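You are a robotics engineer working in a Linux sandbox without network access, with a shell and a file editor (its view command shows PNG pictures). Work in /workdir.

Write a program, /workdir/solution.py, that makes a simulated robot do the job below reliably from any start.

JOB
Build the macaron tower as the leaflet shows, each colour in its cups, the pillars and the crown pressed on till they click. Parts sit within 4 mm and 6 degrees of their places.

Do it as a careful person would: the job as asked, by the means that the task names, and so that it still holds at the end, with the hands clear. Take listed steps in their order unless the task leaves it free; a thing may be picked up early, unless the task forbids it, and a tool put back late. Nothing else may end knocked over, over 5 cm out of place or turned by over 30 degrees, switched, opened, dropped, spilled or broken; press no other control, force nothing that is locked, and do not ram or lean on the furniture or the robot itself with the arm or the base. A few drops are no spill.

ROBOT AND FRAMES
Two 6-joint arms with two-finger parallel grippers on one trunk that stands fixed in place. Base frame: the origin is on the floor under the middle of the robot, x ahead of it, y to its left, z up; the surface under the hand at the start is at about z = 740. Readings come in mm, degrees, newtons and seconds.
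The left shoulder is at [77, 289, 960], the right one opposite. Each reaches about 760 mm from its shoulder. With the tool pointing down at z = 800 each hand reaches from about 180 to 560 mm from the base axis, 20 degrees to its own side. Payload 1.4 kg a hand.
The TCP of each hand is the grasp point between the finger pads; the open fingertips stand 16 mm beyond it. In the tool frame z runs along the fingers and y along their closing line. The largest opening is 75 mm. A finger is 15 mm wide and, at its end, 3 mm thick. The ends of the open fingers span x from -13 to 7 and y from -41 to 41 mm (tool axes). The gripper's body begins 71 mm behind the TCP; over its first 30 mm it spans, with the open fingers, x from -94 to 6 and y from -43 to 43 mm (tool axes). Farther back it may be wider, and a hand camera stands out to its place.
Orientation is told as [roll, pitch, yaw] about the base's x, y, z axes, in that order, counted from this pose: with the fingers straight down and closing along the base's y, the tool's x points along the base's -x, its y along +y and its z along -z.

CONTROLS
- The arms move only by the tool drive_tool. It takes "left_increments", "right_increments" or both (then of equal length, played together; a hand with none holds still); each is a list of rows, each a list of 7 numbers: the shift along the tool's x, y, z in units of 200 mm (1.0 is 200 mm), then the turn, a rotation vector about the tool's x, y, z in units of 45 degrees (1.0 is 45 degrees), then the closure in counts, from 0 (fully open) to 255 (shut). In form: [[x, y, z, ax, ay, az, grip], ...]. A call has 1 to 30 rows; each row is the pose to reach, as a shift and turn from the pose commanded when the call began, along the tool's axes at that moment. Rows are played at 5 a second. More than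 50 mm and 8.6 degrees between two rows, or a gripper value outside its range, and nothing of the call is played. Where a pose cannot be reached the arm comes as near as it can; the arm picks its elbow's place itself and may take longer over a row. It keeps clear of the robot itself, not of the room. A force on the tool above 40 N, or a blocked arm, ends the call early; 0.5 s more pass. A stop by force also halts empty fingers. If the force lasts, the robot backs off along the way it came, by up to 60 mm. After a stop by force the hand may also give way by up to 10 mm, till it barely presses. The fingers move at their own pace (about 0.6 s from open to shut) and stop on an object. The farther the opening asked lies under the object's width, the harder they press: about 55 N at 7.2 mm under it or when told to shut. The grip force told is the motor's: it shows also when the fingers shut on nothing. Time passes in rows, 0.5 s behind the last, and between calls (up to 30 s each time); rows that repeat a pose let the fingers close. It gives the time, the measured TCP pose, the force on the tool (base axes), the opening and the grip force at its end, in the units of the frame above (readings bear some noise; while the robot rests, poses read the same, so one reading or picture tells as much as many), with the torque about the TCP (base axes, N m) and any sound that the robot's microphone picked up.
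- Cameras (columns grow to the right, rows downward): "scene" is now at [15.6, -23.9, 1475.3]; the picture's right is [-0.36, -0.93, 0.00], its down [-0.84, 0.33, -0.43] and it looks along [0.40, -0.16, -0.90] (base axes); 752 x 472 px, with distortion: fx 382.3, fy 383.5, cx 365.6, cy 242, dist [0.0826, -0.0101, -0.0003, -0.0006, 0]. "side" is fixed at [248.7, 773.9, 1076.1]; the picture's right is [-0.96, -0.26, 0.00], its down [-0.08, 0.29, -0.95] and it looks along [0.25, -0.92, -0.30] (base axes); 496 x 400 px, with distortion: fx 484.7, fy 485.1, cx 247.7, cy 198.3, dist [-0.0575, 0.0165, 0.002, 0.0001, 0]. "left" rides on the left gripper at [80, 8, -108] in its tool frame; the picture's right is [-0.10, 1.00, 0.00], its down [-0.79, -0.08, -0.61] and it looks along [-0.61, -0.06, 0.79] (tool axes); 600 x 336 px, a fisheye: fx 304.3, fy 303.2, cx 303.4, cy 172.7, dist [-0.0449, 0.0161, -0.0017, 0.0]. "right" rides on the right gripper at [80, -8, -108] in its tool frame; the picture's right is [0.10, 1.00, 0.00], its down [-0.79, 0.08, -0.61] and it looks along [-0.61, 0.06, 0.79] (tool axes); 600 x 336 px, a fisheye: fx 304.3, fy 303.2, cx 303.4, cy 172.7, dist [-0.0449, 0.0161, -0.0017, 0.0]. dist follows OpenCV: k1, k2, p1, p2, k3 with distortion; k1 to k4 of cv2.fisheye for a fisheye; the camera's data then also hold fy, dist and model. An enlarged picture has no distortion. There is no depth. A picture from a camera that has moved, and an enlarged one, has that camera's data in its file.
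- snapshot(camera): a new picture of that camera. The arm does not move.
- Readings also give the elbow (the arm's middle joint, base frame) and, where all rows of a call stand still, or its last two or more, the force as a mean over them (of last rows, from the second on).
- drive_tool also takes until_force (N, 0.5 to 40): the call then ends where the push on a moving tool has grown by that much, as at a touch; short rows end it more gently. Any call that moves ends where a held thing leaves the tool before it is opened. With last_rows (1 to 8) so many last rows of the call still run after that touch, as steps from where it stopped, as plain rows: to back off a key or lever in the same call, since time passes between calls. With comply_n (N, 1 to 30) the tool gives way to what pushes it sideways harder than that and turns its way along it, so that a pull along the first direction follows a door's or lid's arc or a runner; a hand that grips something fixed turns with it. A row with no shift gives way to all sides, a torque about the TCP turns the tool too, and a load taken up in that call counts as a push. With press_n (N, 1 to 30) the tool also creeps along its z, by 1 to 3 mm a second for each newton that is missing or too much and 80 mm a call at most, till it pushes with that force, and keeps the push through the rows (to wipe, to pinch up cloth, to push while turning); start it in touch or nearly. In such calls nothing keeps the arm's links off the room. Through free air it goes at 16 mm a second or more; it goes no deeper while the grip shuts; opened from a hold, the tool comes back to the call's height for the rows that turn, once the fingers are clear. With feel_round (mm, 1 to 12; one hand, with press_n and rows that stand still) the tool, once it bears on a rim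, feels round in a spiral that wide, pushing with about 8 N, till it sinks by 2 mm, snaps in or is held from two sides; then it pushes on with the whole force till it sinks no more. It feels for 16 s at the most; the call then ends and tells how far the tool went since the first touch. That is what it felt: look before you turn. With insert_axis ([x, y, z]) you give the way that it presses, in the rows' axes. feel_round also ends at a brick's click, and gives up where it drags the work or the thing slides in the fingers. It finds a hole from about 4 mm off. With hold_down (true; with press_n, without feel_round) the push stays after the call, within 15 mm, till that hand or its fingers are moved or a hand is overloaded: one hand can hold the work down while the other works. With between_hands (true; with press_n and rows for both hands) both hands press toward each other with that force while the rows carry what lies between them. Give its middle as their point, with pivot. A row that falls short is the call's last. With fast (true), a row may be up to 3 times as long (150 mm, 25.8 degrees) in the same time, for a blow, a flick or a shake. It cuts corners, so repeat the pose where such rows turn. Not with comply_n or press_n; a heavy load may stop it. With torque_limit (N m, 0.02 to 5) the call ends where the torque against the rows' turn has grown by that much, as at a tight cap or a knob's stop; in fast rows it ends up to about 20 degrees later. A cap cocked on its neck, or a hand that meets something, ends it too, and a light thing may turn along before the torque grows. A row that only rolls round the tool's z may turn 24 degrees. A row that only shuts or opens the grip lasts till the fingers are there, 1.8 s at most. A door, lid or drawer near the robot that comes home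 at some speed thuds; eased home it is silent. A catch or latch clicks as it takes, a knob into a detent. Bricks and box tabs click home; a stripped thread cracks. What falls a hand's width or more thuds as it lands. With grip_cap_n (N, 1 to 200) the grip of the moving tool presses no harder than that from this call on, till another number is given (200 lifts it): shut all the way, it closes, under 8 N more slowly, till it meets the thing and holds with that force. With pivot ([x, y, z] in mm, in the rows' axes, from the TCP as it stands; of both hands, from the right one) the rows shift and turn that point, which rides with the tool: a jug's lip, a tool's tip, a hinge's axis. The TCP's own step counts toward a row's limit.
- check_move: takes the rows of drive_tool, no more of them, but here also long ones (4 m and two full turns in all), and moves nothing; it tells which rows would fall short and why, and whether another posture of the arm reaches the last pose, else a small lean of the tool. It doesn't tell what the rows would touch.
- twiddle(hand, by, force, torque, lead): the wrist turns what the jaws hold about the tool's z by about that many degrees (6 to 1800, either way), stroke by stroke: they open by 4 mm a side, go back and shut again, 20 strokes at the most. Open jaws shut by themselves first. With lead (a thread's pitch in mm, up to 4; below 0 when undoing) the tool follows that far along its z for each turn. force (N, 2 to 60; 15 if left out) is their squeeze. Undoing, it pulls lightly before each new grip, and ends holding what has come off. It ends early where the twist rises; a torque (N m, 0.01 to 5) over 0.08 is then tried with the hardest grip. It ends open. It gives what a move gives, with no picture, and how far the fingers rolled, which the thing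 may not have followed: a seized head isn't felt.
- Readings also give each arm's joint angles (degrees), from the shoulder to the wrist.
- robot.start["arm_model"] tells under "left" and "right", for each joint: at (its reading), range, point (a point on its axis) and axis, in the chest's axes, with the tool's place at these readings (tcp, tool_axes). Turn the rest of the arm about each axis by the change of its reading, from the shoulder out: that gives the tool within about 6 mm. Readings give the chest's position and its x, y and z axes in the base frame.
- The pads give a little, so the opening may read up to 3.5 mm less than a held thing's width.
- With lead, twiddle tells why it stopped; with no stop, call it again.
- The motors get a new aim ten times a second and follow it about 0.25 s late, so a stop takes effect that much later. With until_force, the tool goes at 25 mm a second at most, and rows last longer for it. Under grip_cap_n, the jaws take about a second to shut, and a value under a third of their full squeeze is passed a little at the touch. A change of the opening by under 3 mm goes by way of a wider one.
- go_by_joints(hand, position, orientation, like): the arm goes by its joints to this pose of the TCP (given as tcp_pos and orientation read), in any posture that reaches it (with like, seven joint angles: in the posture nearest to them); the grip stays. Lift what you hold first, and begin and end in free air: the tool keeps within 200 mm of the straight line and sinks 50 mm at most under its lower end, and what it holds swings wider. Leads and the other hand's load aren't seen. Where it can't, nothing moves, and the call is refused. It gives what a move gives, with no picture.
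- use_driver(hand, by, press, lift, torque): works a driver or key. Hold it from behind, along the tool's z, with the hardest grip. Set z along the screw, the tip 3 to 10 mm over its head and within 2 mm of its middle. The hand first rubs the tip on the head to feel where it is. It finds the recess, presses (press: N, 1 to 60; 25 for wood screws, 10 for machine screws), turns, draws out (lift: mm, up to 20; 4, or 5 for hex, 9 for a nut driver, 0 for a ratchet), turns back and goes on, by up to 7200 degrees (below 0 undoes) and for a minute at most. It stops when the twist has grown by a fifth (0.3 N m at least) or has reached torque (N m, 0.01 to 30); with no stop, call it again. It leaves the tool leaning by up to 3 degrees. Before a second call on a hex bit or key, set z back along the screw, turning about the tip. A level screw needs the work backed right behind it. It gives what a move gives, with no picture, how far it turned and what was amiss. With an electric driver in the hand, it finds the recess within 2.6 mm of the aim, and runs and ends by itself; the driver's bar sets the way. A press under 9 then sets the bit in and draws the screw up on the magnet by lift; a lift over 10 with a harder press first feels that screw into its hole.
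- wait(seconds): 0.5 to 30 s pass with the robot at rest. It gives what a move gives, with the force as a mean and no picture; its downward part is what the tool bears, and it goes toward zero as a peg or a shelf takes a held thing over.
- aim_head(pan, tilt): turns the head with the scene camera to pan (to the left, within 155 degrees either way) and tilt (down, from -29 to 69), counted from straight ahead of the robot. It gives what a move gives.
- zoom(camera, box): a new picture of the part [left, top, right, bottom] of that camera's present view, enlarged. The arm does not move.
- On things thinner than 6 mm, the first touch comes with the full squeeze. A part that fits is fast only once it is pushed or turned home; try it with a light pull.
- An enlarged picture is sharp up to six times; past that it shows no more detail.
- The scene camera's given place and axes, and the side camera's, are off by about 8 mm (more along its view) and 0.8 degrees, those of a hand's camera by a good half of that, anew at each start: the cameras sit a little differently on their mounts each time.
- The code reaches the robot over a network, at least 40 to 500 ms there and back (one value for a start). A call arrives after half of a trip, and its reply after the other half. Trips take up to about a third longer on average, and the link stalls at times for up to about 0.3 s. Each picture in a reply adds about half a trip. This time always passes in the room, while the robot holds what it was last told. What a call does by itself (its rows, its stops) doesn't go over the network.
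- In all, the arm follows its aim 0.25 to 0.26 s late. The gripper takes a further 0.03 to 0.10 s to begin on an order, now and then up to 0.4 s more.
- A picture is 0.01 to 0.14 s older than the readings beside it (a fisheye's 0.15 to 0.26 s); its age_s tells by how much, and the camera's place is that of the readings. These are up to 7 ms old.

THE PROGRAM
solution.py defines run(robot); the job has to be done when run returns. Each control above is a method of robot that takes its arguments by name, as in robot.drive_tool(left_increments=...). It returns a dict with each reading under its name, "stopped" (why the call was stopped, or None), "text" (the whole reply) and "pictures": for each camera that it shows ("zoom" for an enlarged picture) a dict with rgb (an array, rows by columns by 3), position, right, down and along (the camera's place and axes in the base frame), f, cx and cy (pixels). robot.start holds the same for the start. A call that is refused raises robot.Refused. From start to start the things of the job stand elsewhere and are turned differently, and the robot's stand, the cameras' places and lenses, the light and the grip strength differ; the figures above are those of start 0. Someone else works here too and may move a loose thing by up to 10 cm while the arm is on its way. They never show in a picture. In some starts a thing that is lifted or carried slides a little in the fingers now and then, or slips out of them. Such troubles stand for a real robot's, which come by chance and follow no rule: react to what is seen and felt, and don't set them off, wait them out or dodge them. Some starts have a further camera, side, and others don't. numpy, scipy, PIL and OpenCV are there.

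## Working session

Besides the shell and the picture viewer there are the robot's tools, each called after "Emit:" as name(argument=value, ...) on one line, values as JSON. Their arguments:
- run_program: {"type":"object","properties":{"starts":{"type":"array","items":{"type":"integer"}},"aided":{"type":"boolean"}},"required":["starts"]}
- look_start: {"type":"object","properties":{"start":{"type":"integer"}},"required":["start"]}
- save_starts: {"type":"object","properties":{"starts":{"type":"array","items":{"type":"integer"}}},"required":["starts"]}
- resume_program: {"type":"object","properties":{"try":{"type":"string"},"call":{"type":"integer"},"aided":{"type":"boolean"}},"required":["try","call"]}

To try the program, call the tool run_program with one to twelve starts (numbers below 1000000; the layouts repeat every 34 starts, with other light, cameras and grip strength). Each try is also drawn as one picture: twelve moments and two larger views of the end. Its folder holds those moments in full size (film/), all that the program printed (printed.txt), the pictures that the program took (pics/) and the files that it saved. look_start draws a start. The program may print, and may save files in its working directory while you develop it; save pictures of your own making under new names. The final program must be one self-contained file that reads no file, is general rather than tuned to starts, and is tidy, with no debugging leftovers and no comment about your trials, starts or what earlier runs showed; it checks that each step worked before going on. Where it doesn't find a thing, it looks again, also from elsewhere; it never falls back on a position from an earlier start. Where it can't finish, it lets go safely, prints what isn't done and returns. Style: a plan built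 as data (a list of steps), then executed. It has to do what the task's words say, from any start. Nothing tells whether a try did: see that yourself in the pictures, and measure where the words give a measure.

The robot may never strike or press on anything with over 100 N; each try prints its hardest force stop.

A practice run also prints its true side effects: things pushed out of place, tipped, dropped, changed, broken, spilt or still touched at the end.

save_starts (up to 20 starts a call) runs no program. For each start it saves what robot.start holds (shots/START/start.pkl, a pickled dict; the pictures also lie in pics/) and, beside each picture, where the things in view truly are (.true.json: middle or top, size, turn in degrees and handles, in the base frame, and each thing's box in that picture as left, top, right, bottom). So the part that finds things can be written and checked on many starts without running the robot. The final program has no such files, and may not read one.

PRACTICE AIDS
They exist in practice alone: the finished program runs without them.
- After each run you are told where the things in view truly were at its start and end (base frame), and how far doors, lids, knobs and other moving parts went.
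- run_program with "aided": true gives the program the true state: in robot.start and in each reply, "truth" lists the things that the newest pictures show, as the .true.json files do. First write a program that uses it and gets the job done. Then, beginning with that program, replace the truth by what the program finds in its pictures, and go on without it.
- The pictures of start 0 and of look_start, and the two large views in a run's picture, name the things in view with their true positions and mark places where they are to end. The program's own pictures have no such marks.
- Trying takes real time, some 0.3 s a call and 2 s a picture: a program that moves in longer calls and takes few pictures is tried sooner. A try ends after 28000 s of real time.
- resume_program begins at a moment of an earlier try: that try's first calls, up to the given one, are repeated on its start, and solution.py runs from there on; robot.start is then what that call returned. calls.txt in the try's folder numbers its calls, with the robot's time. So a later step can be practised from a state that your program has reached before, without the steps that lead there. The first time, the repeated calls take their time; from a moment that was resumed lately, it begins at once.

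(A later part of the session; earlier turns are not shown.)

Emit:
run_program(starts=[102,103,104,105,106,109,110,111,114,115,117,129])

```text
start 102: the program ran to its end; ended at 1146 s after 567 calls; force stops 0; side effects: none; picture: runs/042_start102/film.png
truly, at the start (base frame, mm): tower base middle [411.0, -205.0, 762.0], turned -93.0 degrees; large tier middle [350.0, -520.0, 751.0], turned -10.0 degrees; small tier middle [588.0, -599.0, 751.0], turned 65.0 degrees; pink display macaron middle [358.0, 138.0, 757.0], turned -20.0 degrees; yellow display macaron middle [569.0, 234.0, 753.0], turned 107.0 degrees; pink display macaron middle [660.0, 197.0, 753.0], turned 171.0 degrees; yellow display macaron middle [402.0, 30.0, 757.0], turned -178.0 degrees; pink display macaron middle [438.0, -53.0, 753.0], turned 47.0 degrees; yellow display macaron middle [687.0, 12.0, 753.0], turned -34.0 degrees; green display macaron middle [424.0, 90.0, 757.0], turned -164.0 degrees; brown display macaron middle [354.0, 276.0, 753.0], turned 60.0 degrees; green display macaron middle [675.0, 103.0, 753.0], turned -19.0 degrees; brown display macaron middle [264.0, -95.0, 753.0], turned 61.0 degrees; purple display macaron middle [271.0, 276.0, 753.0], turned 70.0 degrees; purple display macaron middle [534.0, 23.0, 757.0], turned 132.0 degrees; purple display macaron middle [536.0, 118.0, 757.0], turned 45.0 degrees
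truly, at the end (base frame, mm): tower base middle [411.0, -205.0, 762.0], turned -93.0 degrees; large tier middle [410.0, -205.0, 833.0], turned 86.0 degrees; small tier middle [411.0, -205.0, 891.0], turned 146.0 degrees; pink display macaron middle [471.0, -174.0, 771.0], turned -76.0 degrees; yellow display macaron middle [414.0, -137.0, 771.0], turned 133.0 degrees; pink display macaron middle [354.0, -168.0, 771.0], turned 120.0 degrees; yellow display macaron middle [467.0, -242.0, 771.0], turned 106.0 degrees; pink display macaron middle [408.0, -273.0, 771.0], turned 29.0 degrees; yellow display macaron middle [349.0, -236.0, 771.0], turned -66.0 degrees; green display macaron middle [445.0, -244.0, 840.0], turned 147.0 degrees; brown display macaron middle [371.0, -239.0, 840.0], turned -13.0 degrees; green display macaron middle [376.0, -166.0, 840.0], turned -31.0 degrees; brown display macaron middle [449.0, -171.0, 840.0], turned 43.0 degrees; purple display macaron middle [434.0, -169.0, 898.0], turned 113.0 degrees; purple display macaron middle [429.0, -243.0, 898.0], turned 21.0 degrees; purple display macaron middle [368.0, -202.0, 898.0], turned 38.0 degrees
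The tower is built.

start 103: the program ran to its end; ended at 1189 s after 532 calls; force stops 0; side effects: none; picture: runs/042_start103/film.png
truly, at the start (base frame, mm): tower base middle [460.0, -205.0, 762.0], turned -90.0 degrees; large tier middle [429.0, -554.0, 751.0], turned -105.0 degrees; small tier middle [624.0, -591.0, 751.0], turned -83.0 degrees; pink display macaron middle [450.0, 22.0, 757.0], turned 97.0 degrees; yellow display macaron middle [315.0, -70.0, 753.0], turned -138.0 degrees; pink display macaron middle [423.0, -57.0, 753.0], turned 135.0 degrees; yellow display macaron middle [343.0, 86.0, 757.0], turned -172.0 degrees; pink display macaron middle [699.0, 38.0, 753.0], turned 94.0 degrees; yellow display macaron middle [562.0, 289.0, 753.0], turned 63.0 degrees; green display macaron middle [283.0, 68.0, 753.0], turned 99.0 degrees; brown display macaron middle [665.0, 254.0, 753.0], turned 154.0 degrees; green display macaron middle [620.0, 105.0, 757.0], turned 1.0 degrees; brown display macaron middle [599.0, 174.0, 757.0], turned -13.0 degrees; purple display macaron middle [527.0, -63.0, 753.0], turned 149.0 degrees; purple display macaron middle [373.0, 228.0, 755.0], turned -126.0 degrees; purple display macaron middle [458.0, 266.0, 753.0], turned 72.0 degrees
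truly, at the end (base frame, mm): tower base middle [460.0, -205.0, 762.0], turned -90.0 degrees; large tier middle [460.0, -205.0, 833.0], turned -90.0 degrees; small tier middle [460.0, -205.0, 891.0], turned 32.0 degrees; pink display macaron middle [519.0, -171.0, 771.0], turned 54.0 degrees; yellow display macaron middle [519.0, -239.0, 771.0], turned -121.0 degrees; pink display macaron middle [460.0, -273.0, 771.0], turned 105.0 degrees; yellow display macaron middle [461.0, -138.0, 771.0], turned -126.0 degrees; pink display macaron middle [402.0, -171.0, 771.0], turned 29.0 degrees; yellow display macaron middle [401.0, -239.0, 771.0], turned 78.0 degrees; green display macaron middle [497.0, -242.0, 840.0], turned 54.0 degrees; brown display macaron middle [424.0, -242.0, 840.0], turned 80.0 degrees; green display macaron middle [423.0, -169.0, 840.0], turned 4.0 degrees; brown display macaron middle [497.0, -168.0, 840.0], turned 71.0 degrees; purple display macaron middle [483.0, -242.0, 898.0], turned 136.0 degrees; purple display macaron middle [481.0, -168.0, 898.0], turned -158.0 degrees; purple display macaron middle [417.0, -207.0, 898.0], turned -66.0 degrees
The tower is built.

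start 104: the program ran to its end; ended at 1148 s after 555 calls; force stops 0; side effects: none; picture: runs/042_start104/film.png
truly, at the start (base frame, mm): tower base middle [423.0, -188.0, 762.0], turned 90.0 degrees; large tier middle [323.0, -516.0, 751.0], turned -78.0 degrees; small tier middle [573.0, -545.0, 751.0], turned -47.0 degrees; pink display macaron middle [296.0, 150.0, 757.0], turned -17.0 degrees; yellow display macaron middle [368.0, 195.0, 757.0], turned 145.0 degrees; pink display macaron middle [555.0, 218.0, 757.0], turned -171.0 degrees; yellow display macaron middle [444.0, 306.0, 753.0], turned 26.0 degrees; pink display macaron middle [504.0, 148.0, 757.0], turned -109.0 degrees; yellow display macaron middle [348.0, 61.0, 757.0], turned 173.0 degrees; green display macaron middle [274.0, -129.0, 753.0], turned -132.0 degrees; brown display macaron middle [538.0, 74.0, 757.0], turned 97.0 degrees; green display macaron middle [532.0, 297.0, 753.0], turned -179.0 degrees; brown display macaron middle [343.0, -35.0, 753.0], turned 23.0 degrees; purple display macaron middle [296.0, 288.0, 753.0], turned -106.0 degrees; purple display macaron middle [666.0, 98.0, 753.0], turned -32.0 degrees; purple display macaron middle [475.0, -34.0, 753.0], turned 56.0 degrees
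truly, at the end (base frame, mm): tower base middle [423.0, -188.0, 762.0], turned 90.0 degrees; large tier middle [423.0, -188.0, 833.0], turned -1.0 degrees; small tier middle [423.0, -188.0, 891.0], turned 150.0 degrees; pink display macaron middle [423.0, -256.0, 771.0], turned -167.0 degrees; yellow display macaron middle [423.0, -120.0, 771.0], turned 116.0 degrees; pink display macaron middle [364.0, -154.0, 771.0], turned -170.0 degrees; yellow display macaron middle [364.0, -222.0, 771.0], turned -5.0 degrees; pink display macaron middle [482.0, -154.0, 771.0], turned 147.0 degrees; yellow display macaron middle [482.0, -222.0, 771.0], turned 178.0 degrees; green display macaron middle [459.0, -225.0, 840.0], turned -176.0 degrees; brown display macaron middle [386.0, -224.0, 840.0], turned -68.0 degrees; green display macaron middle [387.0, -151.0, 840.0], turned 134.0 degrees; brown display macaron middle [460.0, -152.0, 840.0], turned -6.0 degrees; purple display macaron middle [445.0, -151.0, 898.0], turned 105.0 degrees; purple display macaron middle [380.0, -188.0, 898.0], turned -93.0 degrees; purple display macaron middle [445.0, -225.0, 898.0], turned 47.0 degrees
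The tower is built.

start 105: the program ran to its end; ended at 1055 s after 468 calls; force stops 0; side effects: none; picture: runs/042_start105/film.png
truly, at the start (base frame, mm): tower base middle [322.0, -184.0, 762.0], turned 133.0 degrees; large tier middle [305.0, -577.0, 751.0], turned -50.0 degrees; small tier middle [566.0, -597.0, 751.0], turned 27.0 degrees; pink display macaron middle [233.0, 259.0, 753.0], turned -158.0 degrees; yellow display macaron middle [236.0, 169.0, 757.0], turned 76.0 degrees; pink display macaron middle [390.0, 154.0, 757.0], turned -98.0 degrees; yellow display macaron middle [251.0, 28.0, 757.0], turned -90.0 degrees; pink display macaron middle [616.0, 163.0, 753.0], turned 94.0 degrees; yellow display macaron middle [402.0, 23.0, 757.0], turned -141.0 degrees; green display macaron middle [547.0, 257.0, 753.0], turned -37.0 degrees; brown display macaron middle [312.0, 276.0, 753.0], turned 134.0 degrees; green display macaron middle [640.0, 19.0, 753.0], turned 154.0 degrees; brown display macaron middle [499.0, 29.0, 757.0], turned 159.0 degrees; purple display macaron middle [251.0, 95.0, 757.0], turned -90.0 degrees; purple display macaron middle [314.0, 169.0, 757.0], turned 129.0 degrees; purple display macaron middle [534.0, 104.0, 757.0], turned -56.0 degrees
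truly, at the end (base frame, mm): tower base middle [322.0, -183.0, 762.0], turned 133.0 degrees; large tier middle [323.0, -183.0, 833.0], turned -17.0 degrees; small tier middle [322.0, -183.0, 891.0], turned 134.0 degrees; pink display macaron middle [276.0, -133.0, 771.0], turned 156.0 degrees; yellow display macaron middle [256.0, -199.0, 771.0], turned -14.0 degrees; pink display macaron middle [302.0, -248.0, 771.0], turned -114.0 degrees; yellow display macaron middle [342.0, -118.0, 771.0], turned -121.0 degrees; pink display macaron middle [389.0, -169.0, 771.0], turned 46.0 degrees; yellow display macaron middle [368.0, -234.0, 771.0], turned 142.0 degrees; green display macaron middle [347.0, -229.0, 840.0], turned -68.0 degrees; brown display macaron middle [277.0, -208.0, 840.0], turned 119.0 degrees; green display macaron middle [298.0, -137.0, 840.0], turned 124.0 degrees; brown display macaron middle [368.0, -159.0, 840.0], turned 129.0 degrees; purple display macaron middle [332.0, -225.0, 898.0], turned -163.0 degrees; purple display macaron middle [280.0, -172.0, 898.0], turned 70.0 degrees; purple display macaron middle [352.0, -153.0, 898.0], turned -128.0 degrees
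The tower is built.

start 106: the program ran to its end; ended at 1320 s after 645 calls; force stops 0; side effects: none; picture: runs/042_start106/film.png
truly, at the start (base frame, mm): tower base middle [466.0, -200.0, 762.0], turned -96.0 degrees; large tier middle [387.0, -632.0, 751.0], turned -101.0 degrees; small tier middle [645.0, -597.0, 751.0], turned -105.0 degrees; pink display macaron middle [351.0, 162.0, 757.0], turned -90.0 degrees; yellow display macaron middle [356.0, 84.0, 757.0], turned -165.0 degrees; pink display macaron middle [589.0, 164.0, 757.0], turned -93.0 degrees; yellow display macaron middle [305.0, 259.0, 753.0], turned 121.0 degrees; pink display macaron middle [527.0, -48.0, 753.0], turned -156.0 degrees; yellow display macaron middle [626.0, 28.0, 757.0], turned 32.0 degrees; green display macaron middle [723.0, 71.0, 753.0], turned 137.0 degrees; brown display macaron middle [538.0, 277.0, 753.0], turned 49.0 degrees; green display macaron middle [648.0, 259.0, 753.0], turned 34.0 degrees; brown display macaron middle [457.0, 235.0, 753.0], turned -101.0 degrees; purple display macaron middle [557.0, 48.0, 757.0], turned 18.0 degrees; purple display macaron middle [302.0, -75.0, 753.0], turned 103.0 degrees; purple display macaron middle [397.0, -46.0, 753.0], turned 118.0 degrees
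truly, at the end (base frame, mm): tower base middle [466.0, -200.0, 762.0], turned -96.0 degrees; large tier middle [466.0, -199.0, 833.0], turned -5.0 degrees; small tier middle [466.0, -199.0, 891.0], turned -96.0 degrees; pink display macaron middle [528.0, -172.0, 771.0], turned -95.0 degrees; yellow display macaron middle [522.0, -240.0, 771.0], turned 177.0 degrees; pink display macaron middle [410.0, -161.0, 771.0], turned -80.0 degrees; yellow display macaron middle [404.0, -228.0, 771.0], turned 11.0 degrees; pink display macaron middle [460.0, -267.0, 771.0], turned -176.0 degrees; yellow display macaron middle [473.0, -132.0, 771.0], turned 12.0 degrees; green display macaron middle [433.0, -159.0, 840.0], turned 92.0 degrees; brown display macaron middle [426.0, -233.0, 840.0], turned -52.0 degrees; green display macaron middle [499.0, -239.0, 840.0], turned -48.0 degrees; brown display macaron middle [506.0, -166.0, 840.0], turned -91.0 degrees; purple display macaron middle [423.0, -195.0, 898.0], turned -35.0 degrees; purple display macaron middle [491.0, -165.0, 898.0], turned 82.0 degrees; purple display macaron middle [483.0, -238.0, 898.0], turned 55.0 degrees
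The tower is built.

start 109: the program ran to its end; ended at 968 s after 481 calls; force stops 0; side effects: none; picture: runs/042_start109/film.png
truly, at the start (base frame, mm): tower base middle [336.0, -244.0, 762.0], turned -177.0 degrees; large tier middle [302.0, -580.0, 751.0], turned -87.0 degrees; small tier middle [554.0, -654.0, 751.0], turned -130.0 degrees; pink display macaron middle [263.0, 42.0, 757.0], turned -147.0 degrees; yellow display macaron middle [205.0, -97.0, 753.0], turned 137.0 degrees; pink display macaron middle [525.0, -19.0, 757.0], turned 51.0 degrees; yellow display macaron middle [298.0, -25.0, 757.0], turned 75.0 degrees; pink display macaron middle [465.0, 96.0, 757.0], turned -124.0 degrees; yellow display macaron middle [447.0, 199.0, 753.0], turned -71.0 degrees; green display macaron middle [311.0, 116.0, 757.0], turned -172.0 degrees; brown display macaron middle [429.0, -101.0, 753.0], turned 98.0 degrees; green display macaron middle [352.0, 233.0, 753.0], turned 179.0 degrees; brown display macaron middle [376.0, 61.0, 757.0], turned 171.0 degrees; purple display macaron middle [276.0, -97.0, 753.0], turned -70.0 degrees; purple display macaron middle [622.0, 66.0, 753.0], turned 44.0 degrees; purple display macaron middle [364.0, -6.0, 757.0], turned 144.0 degrees
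truly, at the end (base frame, mm): tower base middle [336.0, -244.0, 762.0], turned -177.0 degrees; large tier middle [336.0, -244.0, 833.0], turned -28.0 degrees; small tier middle [336.0, -244.0, 891.0], turned -117.0 degrees; pink display macaron middle [305.0, -304.0, 771.0], turned 156.0 degrees; yellow display macaron middle [373.0, -301.0, 771.0], turned 172.0 degrees; pink display macaron middle [404.0, -242.0, 772.0], turned -19.0 degrees; yellow display macaron middle [367.0, -183.0, 771.0], turned 18.0 degrees; pink display macaron middle [299.0, -186.0, 771.0], turned -118.0 degrees; yellow display macaron middle [268.0, -247.0, 771.0], turned -155.0 degrees; green display macaron middle [351.0, -294.0, 840.0], turned 63.0 degrees; brown display macaron middle [386.0, -228.0, 840.0], turned 42.0 degrees; green display macaron middle [320.0, -194.0, 840.0], turned 143.0 degrees; brown display macaron middle [286.0, -260.0, 840.0], turned 102.0 degrees; purple display macaron middle [338.0, -287.0, 898.0], turned -154.0 degrees; purple display macaron middle [298.0, -224.0, 898.0], turned -59.0 degrees; purple display macaron middle [372.0, -221.0, 898.0], turned 119.0 degrees
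The tower is built.

start 110: the program ran to its end; ended at 761 s after 401 calls; force stops 0; side effects: none; picture: runs/042_start110/film.png
truly, at the start (base frame, mm): tower base middle [421.0, -312.0, 762.0], turned -86.0 degrees; large tier middle [320.0, -712.0, 751.0], turned 117.0 degrees; small tier middle [631.0, -673.0, 751.0], turned 3.0 degrees; pink display macaron middle [337.0, 73.0, 757.0], turned -40.0 degrees; yellow display macaron middle [287.0, -66.0, 757.0], turned -75.0 degrees; pink display macaron middle [461.0, -164.0, 753.0], turned -96.0 degrees; yellow display macaron middle [269.0, -213.0, 753.0], turned -22.0 degrees; pink display macaron middle [653.0, -57.0, 753.0], turned 96.0 degrees; yellow display macaron middle [692.0, 50.0, 753.0], turned 87.0 degrees; green display macaron middle [563.0, -17.0, 757.0], turned -152.0 degrees; brown display macaron middle [490.0, -78.0, 757.0], turned -156.0 degrees; green display macaron middle [613.0, 154.0, 753.0], turned -179.0 degrees; brown display macaron middle [437.0, 15.0, 757.0], turned -126.0 degrees; purple display macaron middle [512.0, 185.0, 753.0], turned -50.0 degrees; purple display macaron middle [332.0, -138.0, 755.0], turned -34.0 degrees; purple display macaron middle [360.0, -47.0, 757.0], turned -151.0 degrees
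truly, at the end (base frame, mm): tower base middle [421.0, -312.0, 762.0], turned -86.0 degrees; large tier middle [422.0, -312.0, 833.0], turned 94.0 degrees; small tier middle [422.0, -312.0, 891.0], turned 34.0 degrees; pink display macaron middle [477.0, -274.0, 771.0], turned -124.0 degrees; yellow display macaron middle [416.0, -244.0, 771.0], turned -71.0 degrees; pink display macaron middle [426.0, -380.0, 771.0], turned -121.0 degrees; yellow display macaron middle [483.0, -342.0, 771.0], turned -32.0 degrees; pink display macaron middle [360.0, -283.0, 771.0], turned 85.0 degrees; green display macaron middle [461.0, -347.0, 840.0], turned 169.0 degrees; brown display macaron middle [456.0, -273.0, 840.0], turned 134.0 degrees; green display macaron middle [383.0, -278.0, 840.0], turned 68.0 degrees; brown display macaron middle [387.0, -352.0, 840.0], turned -91.0 degrees; purple display macaron middle [512.0, 185.0, 753.0], turned -50.0 degrees; purple display macaron middle [446.0, -347.0, 898.0], turned -119.0 degrees; purple display macaron middle [360.0, -47.0, 757.0], turned -151.0 degrees; blue display macaron middle [336.0, 161.0, 753.0], turned 143.0 degrees
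Stopped, since a pose is out of reach. Not done: fill purple small tier 30; fill purple small tier 150; fill purple small tier 270; press crown small tier; fill blue crown 0
The hands could not be taken back to their rest.

start 111: the program ran to its end; ended at 1019 s after 532 calls; force stops 0; side effects: none; picture: runs/042_start111/film.png
truly, at the start (base frame, mm): tower base middle [368.0, -188.0, 762.0], turned -17.0 degrees; large tier middle [335.0, -550.0, 751.0], turned -89.0 degrees; small tier middle [590.0, -634.0, 751.0], turned -115.0 degrees; pink display macaron middle [285.0, 162.0, 757.0], turned -92.0 degrees; yellow display macaron middle [430.0, 90.0, 757.0], turned -67.0 degrees; pink display macaron middle [678.0, -4.0, 753.0], turned 73.0 degrees; yellow display macaron middle [471.0, 10.0, 757.0], turned 44.0 degrees; pink display macaron middle [492.0, 278.0, 753.0], turned -134.0 degrees; yellow display macaron middle [549.0, 60.0, 757.0], turned -122.0 degrees; green display macaron middle [349.0, 92.0, 757.0], turned -92.0 degrees; brown display macaron middle [396.0, 1.0, 758.0], turned 163.0 degrees; green display macaron middle [696.0, 109.0, 753.0], turned -10.0 degrees; brown display macaron middle [419.0, 157.0, 757.0], turned -92.0 degrees; purple display macaron middle [284.0, 82.0, 757.0], turned -66.0 degrees; purple display macaron middle [409.0, 275.0, 753.0], turned 38.0 degrees; purple display macaron middle [303.0, 273.0, 753.0], turned -100.0 degrees
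truly, at the end (base frame, mm): tower base middle [368.0, -188.0, 762.0], turned -17.0 degrees; large tier middle [368.0, -188.0, 833.0], turned 12.0 degrees; small tier middle [367.0, -188.0, 891.0], turned -79.0 degrees; pink display macaron middle [382.0, -255.0, 771.0], turned -36.0 degrees; yellow display macaron middle [353.0, -122.0, 771.0], turned -82.0 degrees; pink display macaron middle [303.0, -168.0, 771.0], turned 85.0 degrees; yellow display macaron middle [433.0, -208.0, 771.0], turned -20.0 degrees; pink display macaron middle [419.0, -143.0, 771.0], turned 178.0 degrees; yellow display macaron middle [318.0, -234.0, 771.0], turned 175.0 degrees; green display macaron middle [412.0, -216.0, 840.0], turned -64.0 degrees; brown display macaron middle [396.0, -144.0, 840.0], turned 176.0 degrees; green display macaron middle [324.0, -160.0, 840.0], turned -87.0 degrees; brown display macaron middle [340.0, -232.0, 840.0], turned -123.0 degrees; purple display macaron middle [396.0, -220.0, 898.0], turned -116.0 degrees; purple display macaron middle [382.0, -147.0, 898.0], turned -28.0 degrees; purple display macaron middle [325.0, -196.0, 898.0], turned -179.0 degrees
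The tower is built.

start 114: the program ran to its end; ended at 1193 s after 597 calls; force stops 0; side effects: none; picture: runs/042_start114/film.png
truly, at the start (base frame, mm): tower base middle [460.0, -255.0, 762.0], turned -90.0 degrees; large tier middle [406.0, -595.0, 751.0], turned -100.0 degrees; small tier middle [683.0, -663.0, 751.0], turned 79.0 degrees; pink display macaron middle [457.0, 21.0, 757.0], turned 13.0 degrees; yellow display macaron middle [732.0, 106.0, 753.0], turned -17.0 degrees; pink display macaron middle [509.0, 207.0, 753.0], turned 72.0 degrees; yellow display macaron middle [605.0, 58.0, 757.0], turned 155.0 degrees; pink display macaron middle [398.0, 234.0, 753.0], turned 133.0 degrees; yellow display macaron middle [375.0, 116.0, 757.0], turned -179.0 degrees; green display macaron middle [320.0, -112.0, 753.0], turned 109.0 degrees; brown display macaron middle [481.0, -112.0, 753.0], turned 166.0 degrees; green display macaron middle [463.0, 121.0, 757.0], turned 93.0 degrees; brown display macaron middle [301.0, -206.0, 753.0], turned 162.0 degrees; purple display macaron middle [616.0, -29.0, 757.0], turned 37.0 degrees; purple display macaron middle [555.0, -116.0, 753.0], turned -11.0 degrees; purple display macaron middle [532.0, 72.0, 757.0], turned -96.0 degrees
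truly, at the end (base frame, mm): tower base middle [460.0, -255.0, 762.0], turned -90.0 degrees; large tier middle [460.0, -255.0, 833.0], turned -90.0 degrees; small tier middle [460.0, -255.0, 891.0], turned -89.0 degrees; pink display macaron middle [460.0, -323.0, 771.0], turned -28.0 degrees; yellow display macaron middle [401.0, -289.0, 771.0], turned -84.0 degrees; pink display macaron middle [401.0, -221.0, 771.0], turned 12.0 degrees; yellow display macaron middle [460.0, -187.0, 771.0], turned 124.0 degrees; pink display macaron middle [519.0, -222.0, 771.0], turned 106.0 degrees; yellow display macaron middle [519.0, -290.0, 771.0], turned 127.0 degrees; green display macaron middle [497.0, -292.0, 840.0], turned 0.0 degrees; brown display macaron middle [496.0, -219.0, 840.0], turned -147.0 degrees; green display macaron middle [423.0, -219.0, 840.0], turned 43.0 degrees; brown display macaron middle [423.0, -293.0, 840.0], turned 133.0 degrees; purple display macaron middle [417.0, -257.0, 899.0], turned 18.0 degrees; purple display macaron middle [482.0, -292.0, 898.0], turned -27.0 degrees; purple display macaron middle [481.0, -218.0, 898.0], turned -41.0 degrees
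The tower is built.

start 115: the program ran to its end; ended at 975 s after 464 calls; force stops 0; side effects: none; picture: runs/042_start115/film.png
truly, at the start (base frame, mm): tower base middle [364.0, -217.0, 762.0], turned -85.0 degrees; large tier middle [279.0, -509.0, 751.0], turned -80.0 degrees; small tier middle [559.0, -609.0, 751.0], turned 35.0 degrees; pink display macaron middle [251.0, 162.0, 757.0], turned -90.0 degrees; yellow display macaron middle [257.0, 66.0, 757.0], turned -65.0 degrees; pink display macaron middle [360.0, 246.0, 753.0], turned -154.0 degrees; yellow display macaron middle [247.0, -38.0, 755.0], turned 104.0 degrees; pink display macaron middle [473.0, 254.0, 753.0], turned -99.0 degrees; yellow display macaron middle [477.0, 72.0, 757.0], turned -82.0 degrees; green display macaron middle [192.0, -262.0, 753.0], turned 13.0 degrees; brown display macaron middle [391.0, 125.0, 757.0], turned 132.0 degrees; green display macaron middle [227.0, 275.0, 753.0], turned -125.0 degrees; brown display macaron middle [604.0, 39.0, 753.0], turned -63.0 degrees; purple display macaron middle [448.0, -45.0, 753.0], turned 49.0 degrees; purple display macaron middle [368.0, -67.0, 753.0], turned -161.0 degrees; purple display macaron middle [624.0, 141.0, 753.0], turned -18.0 degrees
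truly, at the end (base frame, mm): tower base middle [364.0, -217.0, 762.0], turned -85.0 degrees; large tier middle [364.0, -217.0, 833.0], turned 4.0 degrees; small tier middle [364.0, -217.0, 891.0], turned 33.0 degrees; pink display macaron middle [370.0, -285.0, 771.0], turned -41.0 degrees; yellow display macaron middle [358.0, -150.0, 771.0], turned -88.0 degrees; pink display macaron middle [420.0, -179.0, 771.0], turned 152.0 degrees; yellow display macaron middle [426.0, -246.0, 771.0], turned 32.0 degrees; pink display macaron middle [302.0, -189.0, 771.0], turned -152.0 degrees; yellow display macaron middle [308.0, -256.0, 771.0], turned -79.0 degrees; green display macaron middle [403.0, -251.0, 840.0], turned -25.0 degrees; brown display macaron middle [329.0, -257.0, 840.0], turned 92.0 degrees; green display macaron middle [324.0, -183.0, 840.0], turned 165.0 degrees; brown display macaron middle [398.0, -178.0, 840.0], turned -103.0 degrees; purple display macaron middle [383.0, -179.0, 898.0], turned 68.0 degrees; purple display macaron middle [387.0, -254.0, 898.0], turned 66.0 degrees; purple display macaron middle [321.0, -219.0, 898.0], turned -87.0 degrees
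The tower is built.

start 117: the program ran to its end; ended at 926 s after 499 calls; force stops 0; side effects: none; picture: runs/042_start117/film.png
truly, at the start (base frame, mm): tower base middle [360.0, -205.0, 762.0], turned -90.0 degrees; large tier middle [297.0, -581.0, 751.0], turned 90.0 degrees; small tier middle [539.0, -582.0, 751.0], turned -114.0 degrees; pink display macaron middle [195.0, -53.0, 753.0], turned -147.0 degrees; yellow display macaron middle [373.0, -38.0, 755.0], turned -55.0 degrees; pink display macaron middle [453.0, -57.0, 753.0], turned 104.0 degrees; yellow display macaron middle [534.0, 10.0, 757.0], turned 79.0 degrees; pink display macaron middle [422.0, 254.0, 753.0], turned -13.0 degrees; yellow display macaron middle [617.0, 246.0, 753.0], turned 0.0 degrees; green display macaron middle [445.0, 8.0, 757.0], turned 126.0 degrees; brown display macaron middle [345.0, 265.0, 753.0], turned 160.0 degrees; green display macaron middle [303.0, 33.0, 757.0], turned -106.0 degrees; brown display macaron middle [530.0, 81.0, 757.0], turned -78.0 degrees; purple display macaron middle [456.0, 102.0, 757.0], turned 78.0 degrees; purple display macaron middle [265.0, -62.0, 753.0], turned 42.0 degrees; purple display macaron middle [401.0, 171.0, 757.0], turned -140.0 degrees
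truly, at the end (base frame, mm): tower base middle [360.0, -205.0, 762.0], turned -90.0 degrees; large tier middle [360.0, -205.0, 833.0], turned 179.0 degrees; small tier middle [360.0, -205.0, 891.0], turned -93.0 degrees; pink display macaron middle [419.0, -171.0, 771.0], turned -87.0 degrees; yellow display macaron middle [419.0, -240.0, 771.0], turned -131.0 degrees; pink display macaron middle [360.0, -273.0, 771.0], turned 44.0 degrees; yellow display macaron middle [301.0, -239.0, 771.0], turned 125.0 degrees; pink display macaron middle [301.0, -171.0, 771.0], turned 48.0 degrees; yellow display macaron middle [360.0, -138.0, 771.0], turned -60.0 degrees; green display macaron middle [396.0, -243.0, 840.0], turned 127.0 degrees; brown display macaron middle [323.0, -241.0, 840.0], turned 72.0 degrees; green display macaron middle [324.0, -168.0, 840.0], turned -86.0 degrees; brown display macaron middle [397.0, -169.0, 840.0], turned -93.0 degrees; purple display macaron middle [383.0, -169.0, 898.0], turned 41.0 degrees; purple display macaron middle [380.0, -244.0, 898.0], turned -34.0 degrees; purple display macaron middle [317.0, -204.0, 898.0], turned 163.0 degrees
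The tower is built.

start 129: the program ran to its end; ended at 1415 s after 607 calls; force stops 0; side effects: none; picture: runs/042_start129/film.png
truly, at the start (base frame, mm): tower base middle [413.0, -387.0, 762.0], turned -176.0 degrees; large tier middle [383.0, -668.0, 751.0], turned -85.0 degrees; small tier middle [627.0, -733.0, 751.0], turned -54.0 degrees; pink display macaron middle [356.0, -44.0, 757.0], turned 176.0 degrees; yellow display macaron middle [630.0, -112.0, 757.0], turned 58.0 degrees; pink display macaron middle [391.0, -121.0, 757.0], turned -10.0 degrees; yellow display macaron middle [425.0, -219.0, 753.0], turned -138.0 degrees; pink display macaron middle [535.0, 135.0, 753.0], turned -42.0 degrees; yellow display macaron middle [508.0, -231.0, 753.0], turned 136.0 degrees; green display macaron middle [418.0, -55.0, 757.0], turned -90.0 degrees; brown display macaron middle [709.0, -113.0, 753.0], turned 15.0 degrees; green display macaron middle [462.0, 104.0, 753.0], turned 50.0 degrees; brown display macaron middle [308.0, 83.0, 753.0], turned -178.0 degrees; purple display macaron middle [329.0, -102.0, 757.0], turned 175.0 degrees; purple display macaron middle [751.0, -40.0, 753.0], turned -73.0 degrees; purple display macaron middle [625.0, -35.0, 757.0], turned -134.0 degrees
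truly, at the end (base frame, mm): tower base middle [413.0, -387.0, 762.0], turned -176.0 degrees; large tier middle [413.0, -386.0, 833.0], turned -116.0 degrees; small tier middle [413.0, -387.0, 891.0], turned -115.0 degrees; pink display macaron middle [481.0, -382.0, 771.0], turned 151.0 degrees; yellow display macaron middle [346.0, -391.0, 771.0], turned -30.0 degrees; pink display macaron middle [383.0, -448.0, 771.0], turned -127.0 degrees; yellow display macaron middle [444.0, -326.0, 771.0], turned -149.0 degrees; pink display macaron middle [375.0, -330.0, 771.0], turned -37.0 degrees; yellow display macaron middle [451.0, -443.0, 771.0], turned 96.0 degrees; green display macaron middle [430.0, -436.0, 840.0], turned -144.0 degrees; brown display macaron middle [364.0, -403.0, 840.0], turned -10.0 degrees; green display macaron middle [397.0, -337.0, 840.0], turned -6.0 degrees; brown display macaron middle [462.0, -370.0, 840.0], turned 114.0 degrees; purple display macaron middle [417.0, -430.0, 898.0], turned -28.0 degrees; purple display macaron middle [374.0, -369.0, 898.0], turned -149.0 degrees; purple display macaron middle [449.0, -363.0, 898.0], turned -164.0 degrees
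The tower is built.
```

```bash
cd /workdir; ls; ls runs | tail -20; ls runs/042_start110; tail -40 runs/042_start110/calls.txt; cat runs/042_start110/printed.txt
```

```text
__pycache__
bak
build.sh
dev
pics
runs
shots
solution.py
src
start0
037_start30
037_start32
037_start33
037_start6
038_start23
039_start23
040_start14
041_start0
042_start102
042_start103
042_start104
042_start105
042_start106
042_start109
042_start110
042_start111
042_start114
042_start115
042_start117
042_start129
calls.txt
film
film.png
pics
printed.txt
solution.py
362 685.1 s drive_tool
363 687.0 s drive_tool
364 689.0 s drive_tool
365 694.0 s drive_tool
366 694.0 s snapshot
367 696.3 s drive_tool
368 698.2 s drive_tool
369 699.6 s drive_tool
370 702.0 s drive_tool
371 707.1 s drive_tool
372 707.1 s snapshot
373 709.0 s drive_tool
374 710.2 s drive_tool
375 711.8 s drive_tool
376 713.1 s drive_tool
377 715.1 s drive_tool
378 719.3 s drive_tool
379 719.4 s snapshot
380 721.3 s drive_tool
381 722.5 s drive_tool
382 725.0 s drive_tool
383 728.4 s drive_tool
384 729.8 s drive_tool
385 731.9 s drive_tool
386 732.0 s snapshot
387 734.0 s drive_tool
388 739.0 s drive_tool
389 739.1 s snapshot
390 741.1 s drive_tool
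391 742.3 s drive_tool
392 743.5 s drive_tool
393 745.2 s drive_tool
394 747.2 s drive_tool
395 749.4 s drive_tool
396 754.8 s drive_tool
397 754.9 s snapshot
398 755.0 s zoom
399 757.5 s drive_tool
400 759.3 s drive_tool
401 760.7 s drive_tool
Stopped, since a pose is out of reach. Not done: fill purple small tier 30; fill purple small tier 150; fill purple small tier 270; press crown small tier; fill blue crown 0
The hands could not be taken back to their rest.
```

```bash
cd /workdir; wc -l src/*; cat src/50_hand.py
```

```text
    93 src/10_head.py
   181 src/20_geom.py
   341 src/30_view.py
   386 src/40_room.py
   309 src/50_hand.py
   171 src/60_survey.py
   241 src/70_grasp.py
   394 src/80_build.py
  2116 total
# ---------------------------------------------------------------------------------------------- the hands

FULL_OPENING = 75.0
JOINT_PACE = 5.5      # the most that a joint turns in a row
LEAST_BEND = 25.0     # with a straighter elbow the arm does not follow well
BEND = np.array([0, -0.49, 1, -0.51, 0, 0])     # bends a stretched arm and leaves the tool nearly in place
# An arm's errors: six joint offsets, six sags under its weight, a shift of the whole arm and one of the gripper.
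ERRORS_LIKELY = np.r_[np.zeros(6), 0, 0.7, 0.4, 0.5, 1.0, 0, np.zeros(6)]
ERRORS_SPREAD = np.r_[1.5, 1, 1, 2.5, 2.5, 2.5, 0.01, 0.6, 0.5, 0.6, 0.6, 0.01, 12, 12, 10, 2, 1, 2]


def true_joints(hand, q, errors):
    return q + errors[:6] + errors[6:12] * gravity_arms(hand, q)


def true_pose(hand, q, errors):
    return forward(hand, true_joints(hand, q, errors)).shifted(errors[12:15]) @ Pose(errors[15:])


def friction(hand, q):
    """How far each joint trails its command."""
    return np.array([0.2, 0.14, 0.2, 0.28, 0.22, 0.25]) + [0, 0.88, 0.25, 0.16, 0.35, 0] * np.abs(gravity_arms(hand, q))


def bent(q):
    return q + BEND * max(LEAST_BEND - q[2], 0)


def rows_between(a, b):
    """How many rows at full pace lie between two poses."""
    cosine = (np.trace(a.R.T @ b.R) - 1) / 2
    return max(np.linalg.norm(b.p - a.p) / 36, np.degrees(np.arccos(np.clip(cosine, -1, 1))) / 6.0)


class Hand:
    """One arm with its gripper and camera. Poses are true ones; joint angles are those that the motors read."""

    def __init__(self, robot, name, readings, room):
        self.robot, self.name, self.readings, self.room = robot, name, readings, room
        self.errors, self.mount, self.cast = ERRORS_LIKELY, nominal_mount(name), np.zeros(2)
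        self.grip, self.load, self.hold, self.other = 0, None, None, None
        self.aim, self.slack, self.lead = self.joints, np.zeros(6), np.zeros(6)
        self.snags, self.clicked = [], False

    def reading(self, key):
        return np.array(self.readings[f"{self.name}_{key}"], float)

    @property
    def read_pose(self):
        axes = Rotation.from_euler("xyz", self.reading("orientation"), degrees=True).as_matrix()
        return Pose(self.reading("tcp_pos"), axes @ TOOL_DOWN)

    @property
    def joints(self):
        coarse, fine = self.reading("joint angles")[[0, 1, 3, 4, 5, 6]], inverse(self.name, self.read_pose)
        return coarse if np.abs(fine - coarse).max() > 0.2 else fine

    def pose_at(self, q):
        return true_pose(self.name, q, self.errors)

    @property
    def pose(self):
        return self.pose_at(self.joints)

    @property
    def opening(self):
        return float(self.reading("grip_width"))

    def joints_near(self, pose, spare=1.5):
        """The joint angles that come nearest to a pose, with so many degrees to spare."""
        q = inverse(self.name, pose.shifted(-self.errors[12:15]) @ Pose(-self.errors[15:])) - self.errors[:6]
        q = q - self.errors[6:12] * gravity_arms(self.name, q)
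        return np.clip(bent(q), *(JOINT_RANGE + [spare, -spare]).T)

    def joints_for(self, pose, spare=3.0):
        """The joint angles for a pose; None where it is out of reach."""
        q = self.joints_near(pose, spare)
        return q if q[2] > LEAST_BEND + 2 and rows_between(self.pose_at(q), pose) < 0.05 else None

    def call(self, control, **arguments):
        try:
            reply = getattr(self.robot, control)(**arguments)
        except self.robot.Refused as refusal:
            raise Trouble(f"a call was refused: {refusal}") from refusal
        self.readings.update({key: value for key, value in reply.items() if key.startswith(("left_", "right_"))})
        if self.load:
            self.load.pose = self.pose @ self.hold
        for sound in re.findall("snap|click|pop", reply.get("heard") or ""):
            self.clicked = sound != "pop"
        return reply

    # ---- looking

    def look(self, box=None):
        reply = self.call("zoom", camera=self.name, box=box) if box else self.call("snapshot", camera=self.name)
        picture = reply["pictures"]["zoom" if box else self.name]
        return View(picture, self)

    def pose_to_see(self, point, distance, axes, off_axis=22.0):
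        """The pose with these axes in which a point shows just beyond the fingertips."""
        return Pose(point - axes @ (self.mount.p + distance * about_y(-off_axis)[:, 2]), axes)

    # ---- keeping clear

    def tool_spheres(self, opening=None, load=None, hold=None):
        spheres = [gripper_spheres(self.opening if opening is None else opening),
                   np.r_[self.mount.at([0, 0, -13]), 16]]
        if load:
            points = np.vstack([hold.at(points[::4]) for points in map(cloud, load.shape.solids)])
            spheres.append(np.c_[points, np.zeros(len(points))])
        return np.vstack(spheres)

    def gaps(self, tool_spheres, things, other_joints):
        """A function that tells, for given joint angles, how far each of the arm's spheres keeps from the things,
        the furniture, the other arm and its own shoulder."""
        others = np.vstack(arm_spheres(self.other.name, other_joints, self.other.tool_spheres()))
        others = others[others[:, 3] > 3] + [0, 0, 0, 32]
        distances, shift = self.room.obstacles(things), np.r_[self.errors[12:15], 0]
        true_spheres = tool_spheres + np.r_[self.errors[15:], 0]

        def at(q):
            true = np.vstack(arm_spheres(self.name, true_joints(self.name, q, self.errors), true_spheres)[:2]) + shift
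            tool, links, root = arm_spheres(self.name, q, tool_spheres)      # the robot guards itself by its readings
            own = np.minimum(apart(tool, root) + 8, gap_to_stand(tool[:, :3]) - tool[:, 3] - 8)
            return np.min([distances(true), apart(np.vstack([tool, links]), others),
                           np.r_[own, np.full(len(links), np.inf)]], axis=0)

        return at

    def clearance(self):
        """A function that tells how far the arm, as it is, keeps from everything at given joint angles."""
        gaps = self.gaps(self.tool_spheres(None, self.load, self.hold),
                         [thing for thing in self.room.things if thing is not self.load], self.other.joints)
        return lambda q: gaps(q).min()

    # ---- moving

    def drive(self, aims, **options):
        """Plays commands, each as (joint angles, slack, grip). Gives the reason if they were stopped."""
        while aims:
            origin, rows = forward(self.name, self.aim).inverse(), []
            for aim, _, grip in aims[:30]:
                step = origin @ forward(self.name, aim)
                rows.append([*map(float, step.p / 200), *map(float, turn_of(step.R) / 45), grip])
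                if np.linalg.norm(turn_of(step.R)) > 90:
                    break
            reply = self.call("drive_tool", **{f"{self.name}_increments": rows}, **options)
            self.aim, self.slack, self.grip = aims[len(rows) - 1]
            aims = aims[len(rows):]
            if reply["stopped"] or "out of reach" in reply["text"]:
                self.stay()
                return reply["stopped"] or "a row fell short"
        return None

    def stay(self):
        """Commands the pose that the arm is in. A stop leaves the command unknown, and rows count from it."""
        self.aim, self.slack = self.joints, np.zeros(6)
        with contextlib.suppress(Trouble):
            self.call("go_by_joints", hand=self.name, position=self.reading("tcp_pos").tolist(),
                      orientation=self.reading("orientation").tolist(), like=self.reading("joint angles").tolist())

    def follow(self, path, pace=1.0, touching=False):
        """Drives along joint angles, easing in and out. Each joint's command leads it by its friction, and by
        what it has lately fallen short."""
        poses = [forward(self.name, q) for q in path]
        lengths = np.maximum([rows_between(a, b) for a, b in zip(poses, poses[1:])],
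                             np.abs(np.diff(path, axis=0)).max(1) / JOINT_PACE)
        lengths = np.r_[0, np.cumsum(lengths / pace + 1e-6)]
        for count in itertools.count(2):
            steps = np.minimum(np.minimum(0.12 * 2.5 ** np.arange(count)[::-1], 0.5 * (1 + np.arange(count))), 1)
            if steps.sum() >= lengths[-1]:
                break
        marks = np.cumsum(steps) / steps.sum() * lengths[-1]
        stations = np.stack([np.interp(marks, lengths, angles) for angles in np.transpose(path)], -1)
        spans, slack, aims = np.ptp(path, axis=0), self.slack, [(self.aim, self.slack, self.grip)]
        for previous, q in zip([path[0], *stations], stations):
            slack = np.clip(slack + (spans > 0.08) * (q - previous) / 0.03, -1, 1)
            last, aim = aims[-1][0], np.where(spans > 0.08, q + self.lead + friction(self.name, q) * slack, self.aim)
            parts = 1 + int(rows_between(forward(self.name, last), forward(self.name, aim)) / 1.2)
            aims += [(part, slack, self.grip) for part in np.linspace(last, aim, parts + 1)[1:]]
        stopped = self.drive(aims[1:] + aims[-1:])
        if stopped:
            self.snag(f"the {self.name} hand was stopped: {stopped}")
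        force = np.linalg.norm(self.reading("contact_force"))
        if not touching and force > 10 and np.linalg.norm(poses[-1].p - self.read_pose.p) > 22:
            self.snag(f"something holds the {self.name} hand back")
        if not touching and force < 12:
            self.lead = 0.85 * self.lead + 0.35 * (spans > 0.4) * np.clip(path[-1] - self.joints, -1, 1)

    def glide(self, goal, pace=0.4, start=None, touching=False):
        """Moves in a straight line, or as near to that as the arm can."""
        start = start or self.pose
        shares = np.linspace(0, 1, 2 + int(4 * rows_between(start, goal)))
        path = [self.joints_near(start.nudged(start.change_to(goal) * share)) for share in shares]
        if rows_between(self.pose_at(path[-1]), goal) > 0.6:
            raise Trouble("a pose is out of reach")
        self.follow(path, pace, touching)

    def settle(self, goal, within):
        """Corrects until the tool is in line with the goal."""
        for _ in range(4):
            if np.linalg.norm(self.pose.change_to(goal) * [1, 1, 0.4, 1, 1, 0.4]) < within:
                break
            if self.pose.p[2] > goal.p[2] + 7 and self.reading("contact_force")[2] > 5:
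                self.snag(f"something is under the {self.name} hand")
            self.glide(goal)

    def snag(self, what):
        """Gives up a move, stops pushing, and remembers to avoid this pose."""
        self.snags.append(self.pose)
        self.drive(self.relaxing())
        raise Trouble(what)

    def retreats(self, q):
        """Joint angles that are higher up than the given ones, and nearer to the shoulder or farther out."""
        pose = self.pose_at(q)
        inward = -toward(SIDE[self.name] * q[0])
        shifts = [up * UP + back * inward
                  for up, back in ((50, 0), (40, 60), (110, 20), (110, 110), (190, 60), (40, 170), (200, 190))]
        found = [self.joints_for(pose.shifted(shift), 6.0) for shift in [*shifts, [70, 0, 50], [70, 0, 150]]]
        found += [np.array([q[0], *tucked, 90, q[5]]) for tucked in ((5, 88, 79), (-12, 102, 79), (15, 75, 79))]
        return [q for q in found if q is not None]

    def route(self, end):
        """Joint angles along a short way to the end that keeps clear of everything."""
        clear, start = self.clearance(), self.joints
        nodes = [start, end] + self.retreats(start) + self.retreats(end)
        poses = [forward(self.name, q) for q in nodes]
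        lengths = np.array([[rows_between(a, b) for b in poses] for a in poses])
        stops = range(2, len(nodes))
        ways = [(0, *via, 1) for count in range(3) for via in itertools.permutations(stops, count)]
        ways.sort(key=lambda way: sum(lengths[leg] + 0.5 for leg in zip(way, way[1:])))
        ends = [(poses[index].p, clear(nodes[index])) for index in (0, 1)]

        def leg(a, b):
            return np.linspace(nodes[a], nodes[b], 3 + int(2.5 * lengths[a, b]))[1:]

        @functools.lru_cache(maxsize=None)
        def is_free(a, b, margin):
            return all(clear(q) > min(margin, *(room - 3 + 0.12 * np.linalg.norm(forward(self.name, q).p - place)
                                                for place, room in ends)) for q in leg(a, b))

        for margin in (28, 12):
            for way in ways:
                if all(is_free(a, b, margin) for a, b in zip(way, way[1:])):
                    return np.vstack([start] + [leg(a, b) for a, b in zip(way, way[1:])])
        self.snags.append(self.pose_at(end))
        raise Trouble(f"the {self.name} hand finds no free way")

    def travel(self, goal):
        end = self.joints_near(goal)
        if rows_between(self.pose_at(end), goal) > 0.25:
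            raise Trouble("a pose is out of reach")
        self.follow(self.route(end))

    @property
    def rest(self):
        return Pose([250, -SIDE[self.name] * 470, 1000], tool_axes(-SIDE[self.name] * 20, 0))

    def park(self):
        if np.linalg.norm(self.pose.p - self.rest.p) > 30:
            self.travel(self.rest)

    def lower(self, goal, within=2.0):
        """Comes down on a goal from above, lining up on the way."""
        above = raised(goal, 9)
        for _ in range(3):
            self.glide(above)
            self.settle(above, 1.8)
            self.glide(goal, 0.2, touching=True)
            if flat_distance(self.pose.p, goal.p) < within:
                break
        short = self.pose.p[2] - goal.p[2]
        if 2.5 < short < 9:
            self.glide(goal.shifted(-short * UP), 0.2, touching=True)
        if self.pose.p[2] > goal.p[2] + 6:
            self.snag(f"something is under the {self.name} hand")

    def rise(self, height):
        goal = raised(self.pose, height)
        for _ in range(3):
            self.glide(goal)
            if self.pose.p[2] > goal.p[2] - 12:
                return
        self.snag(f"the {self.name} hand does not come up")

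    def push(self, goal, depths, is_home):
        """Aims ever deeper under a goal, which makes the soft joints press ever harder, till the load is home."""
        start = self.pose
        for depth in depths:
            deeper = goal.shifted(-depth * UP)
            self.glide(deeper, 0.1, start, touching=True)
            if is_home():
                return
            start = deeper
        self.snag(f"the {self.load.name} does not go home")

    def relaxing(self):
        """Commands that bring the aim back to where the arm is."""
        q, parts = bent(self.joints), 1 + int(3 * rows_between(forward(self.name, self.aim), self.read_pose))
        return [(aim, np.zeros(6), self.grip) for aim in [*np.linspace(self.aim, q, parts + 1)[1:], q]]

    def set_opening(self, opening, **options):
        """Opens or shuts the fingers. The joints are relaxed first, so that the jolt does not shift the hand."""
        grip = int(round(255 * np.clip(1 - opening / FULL_OPENING, 0, 1)))
        if self.drive(self.relaxing() + [(bent(self.joints), np.zeros(6), grip)], **options):
            self.drive([(self.aim, self.slack, grip)], **options)
```

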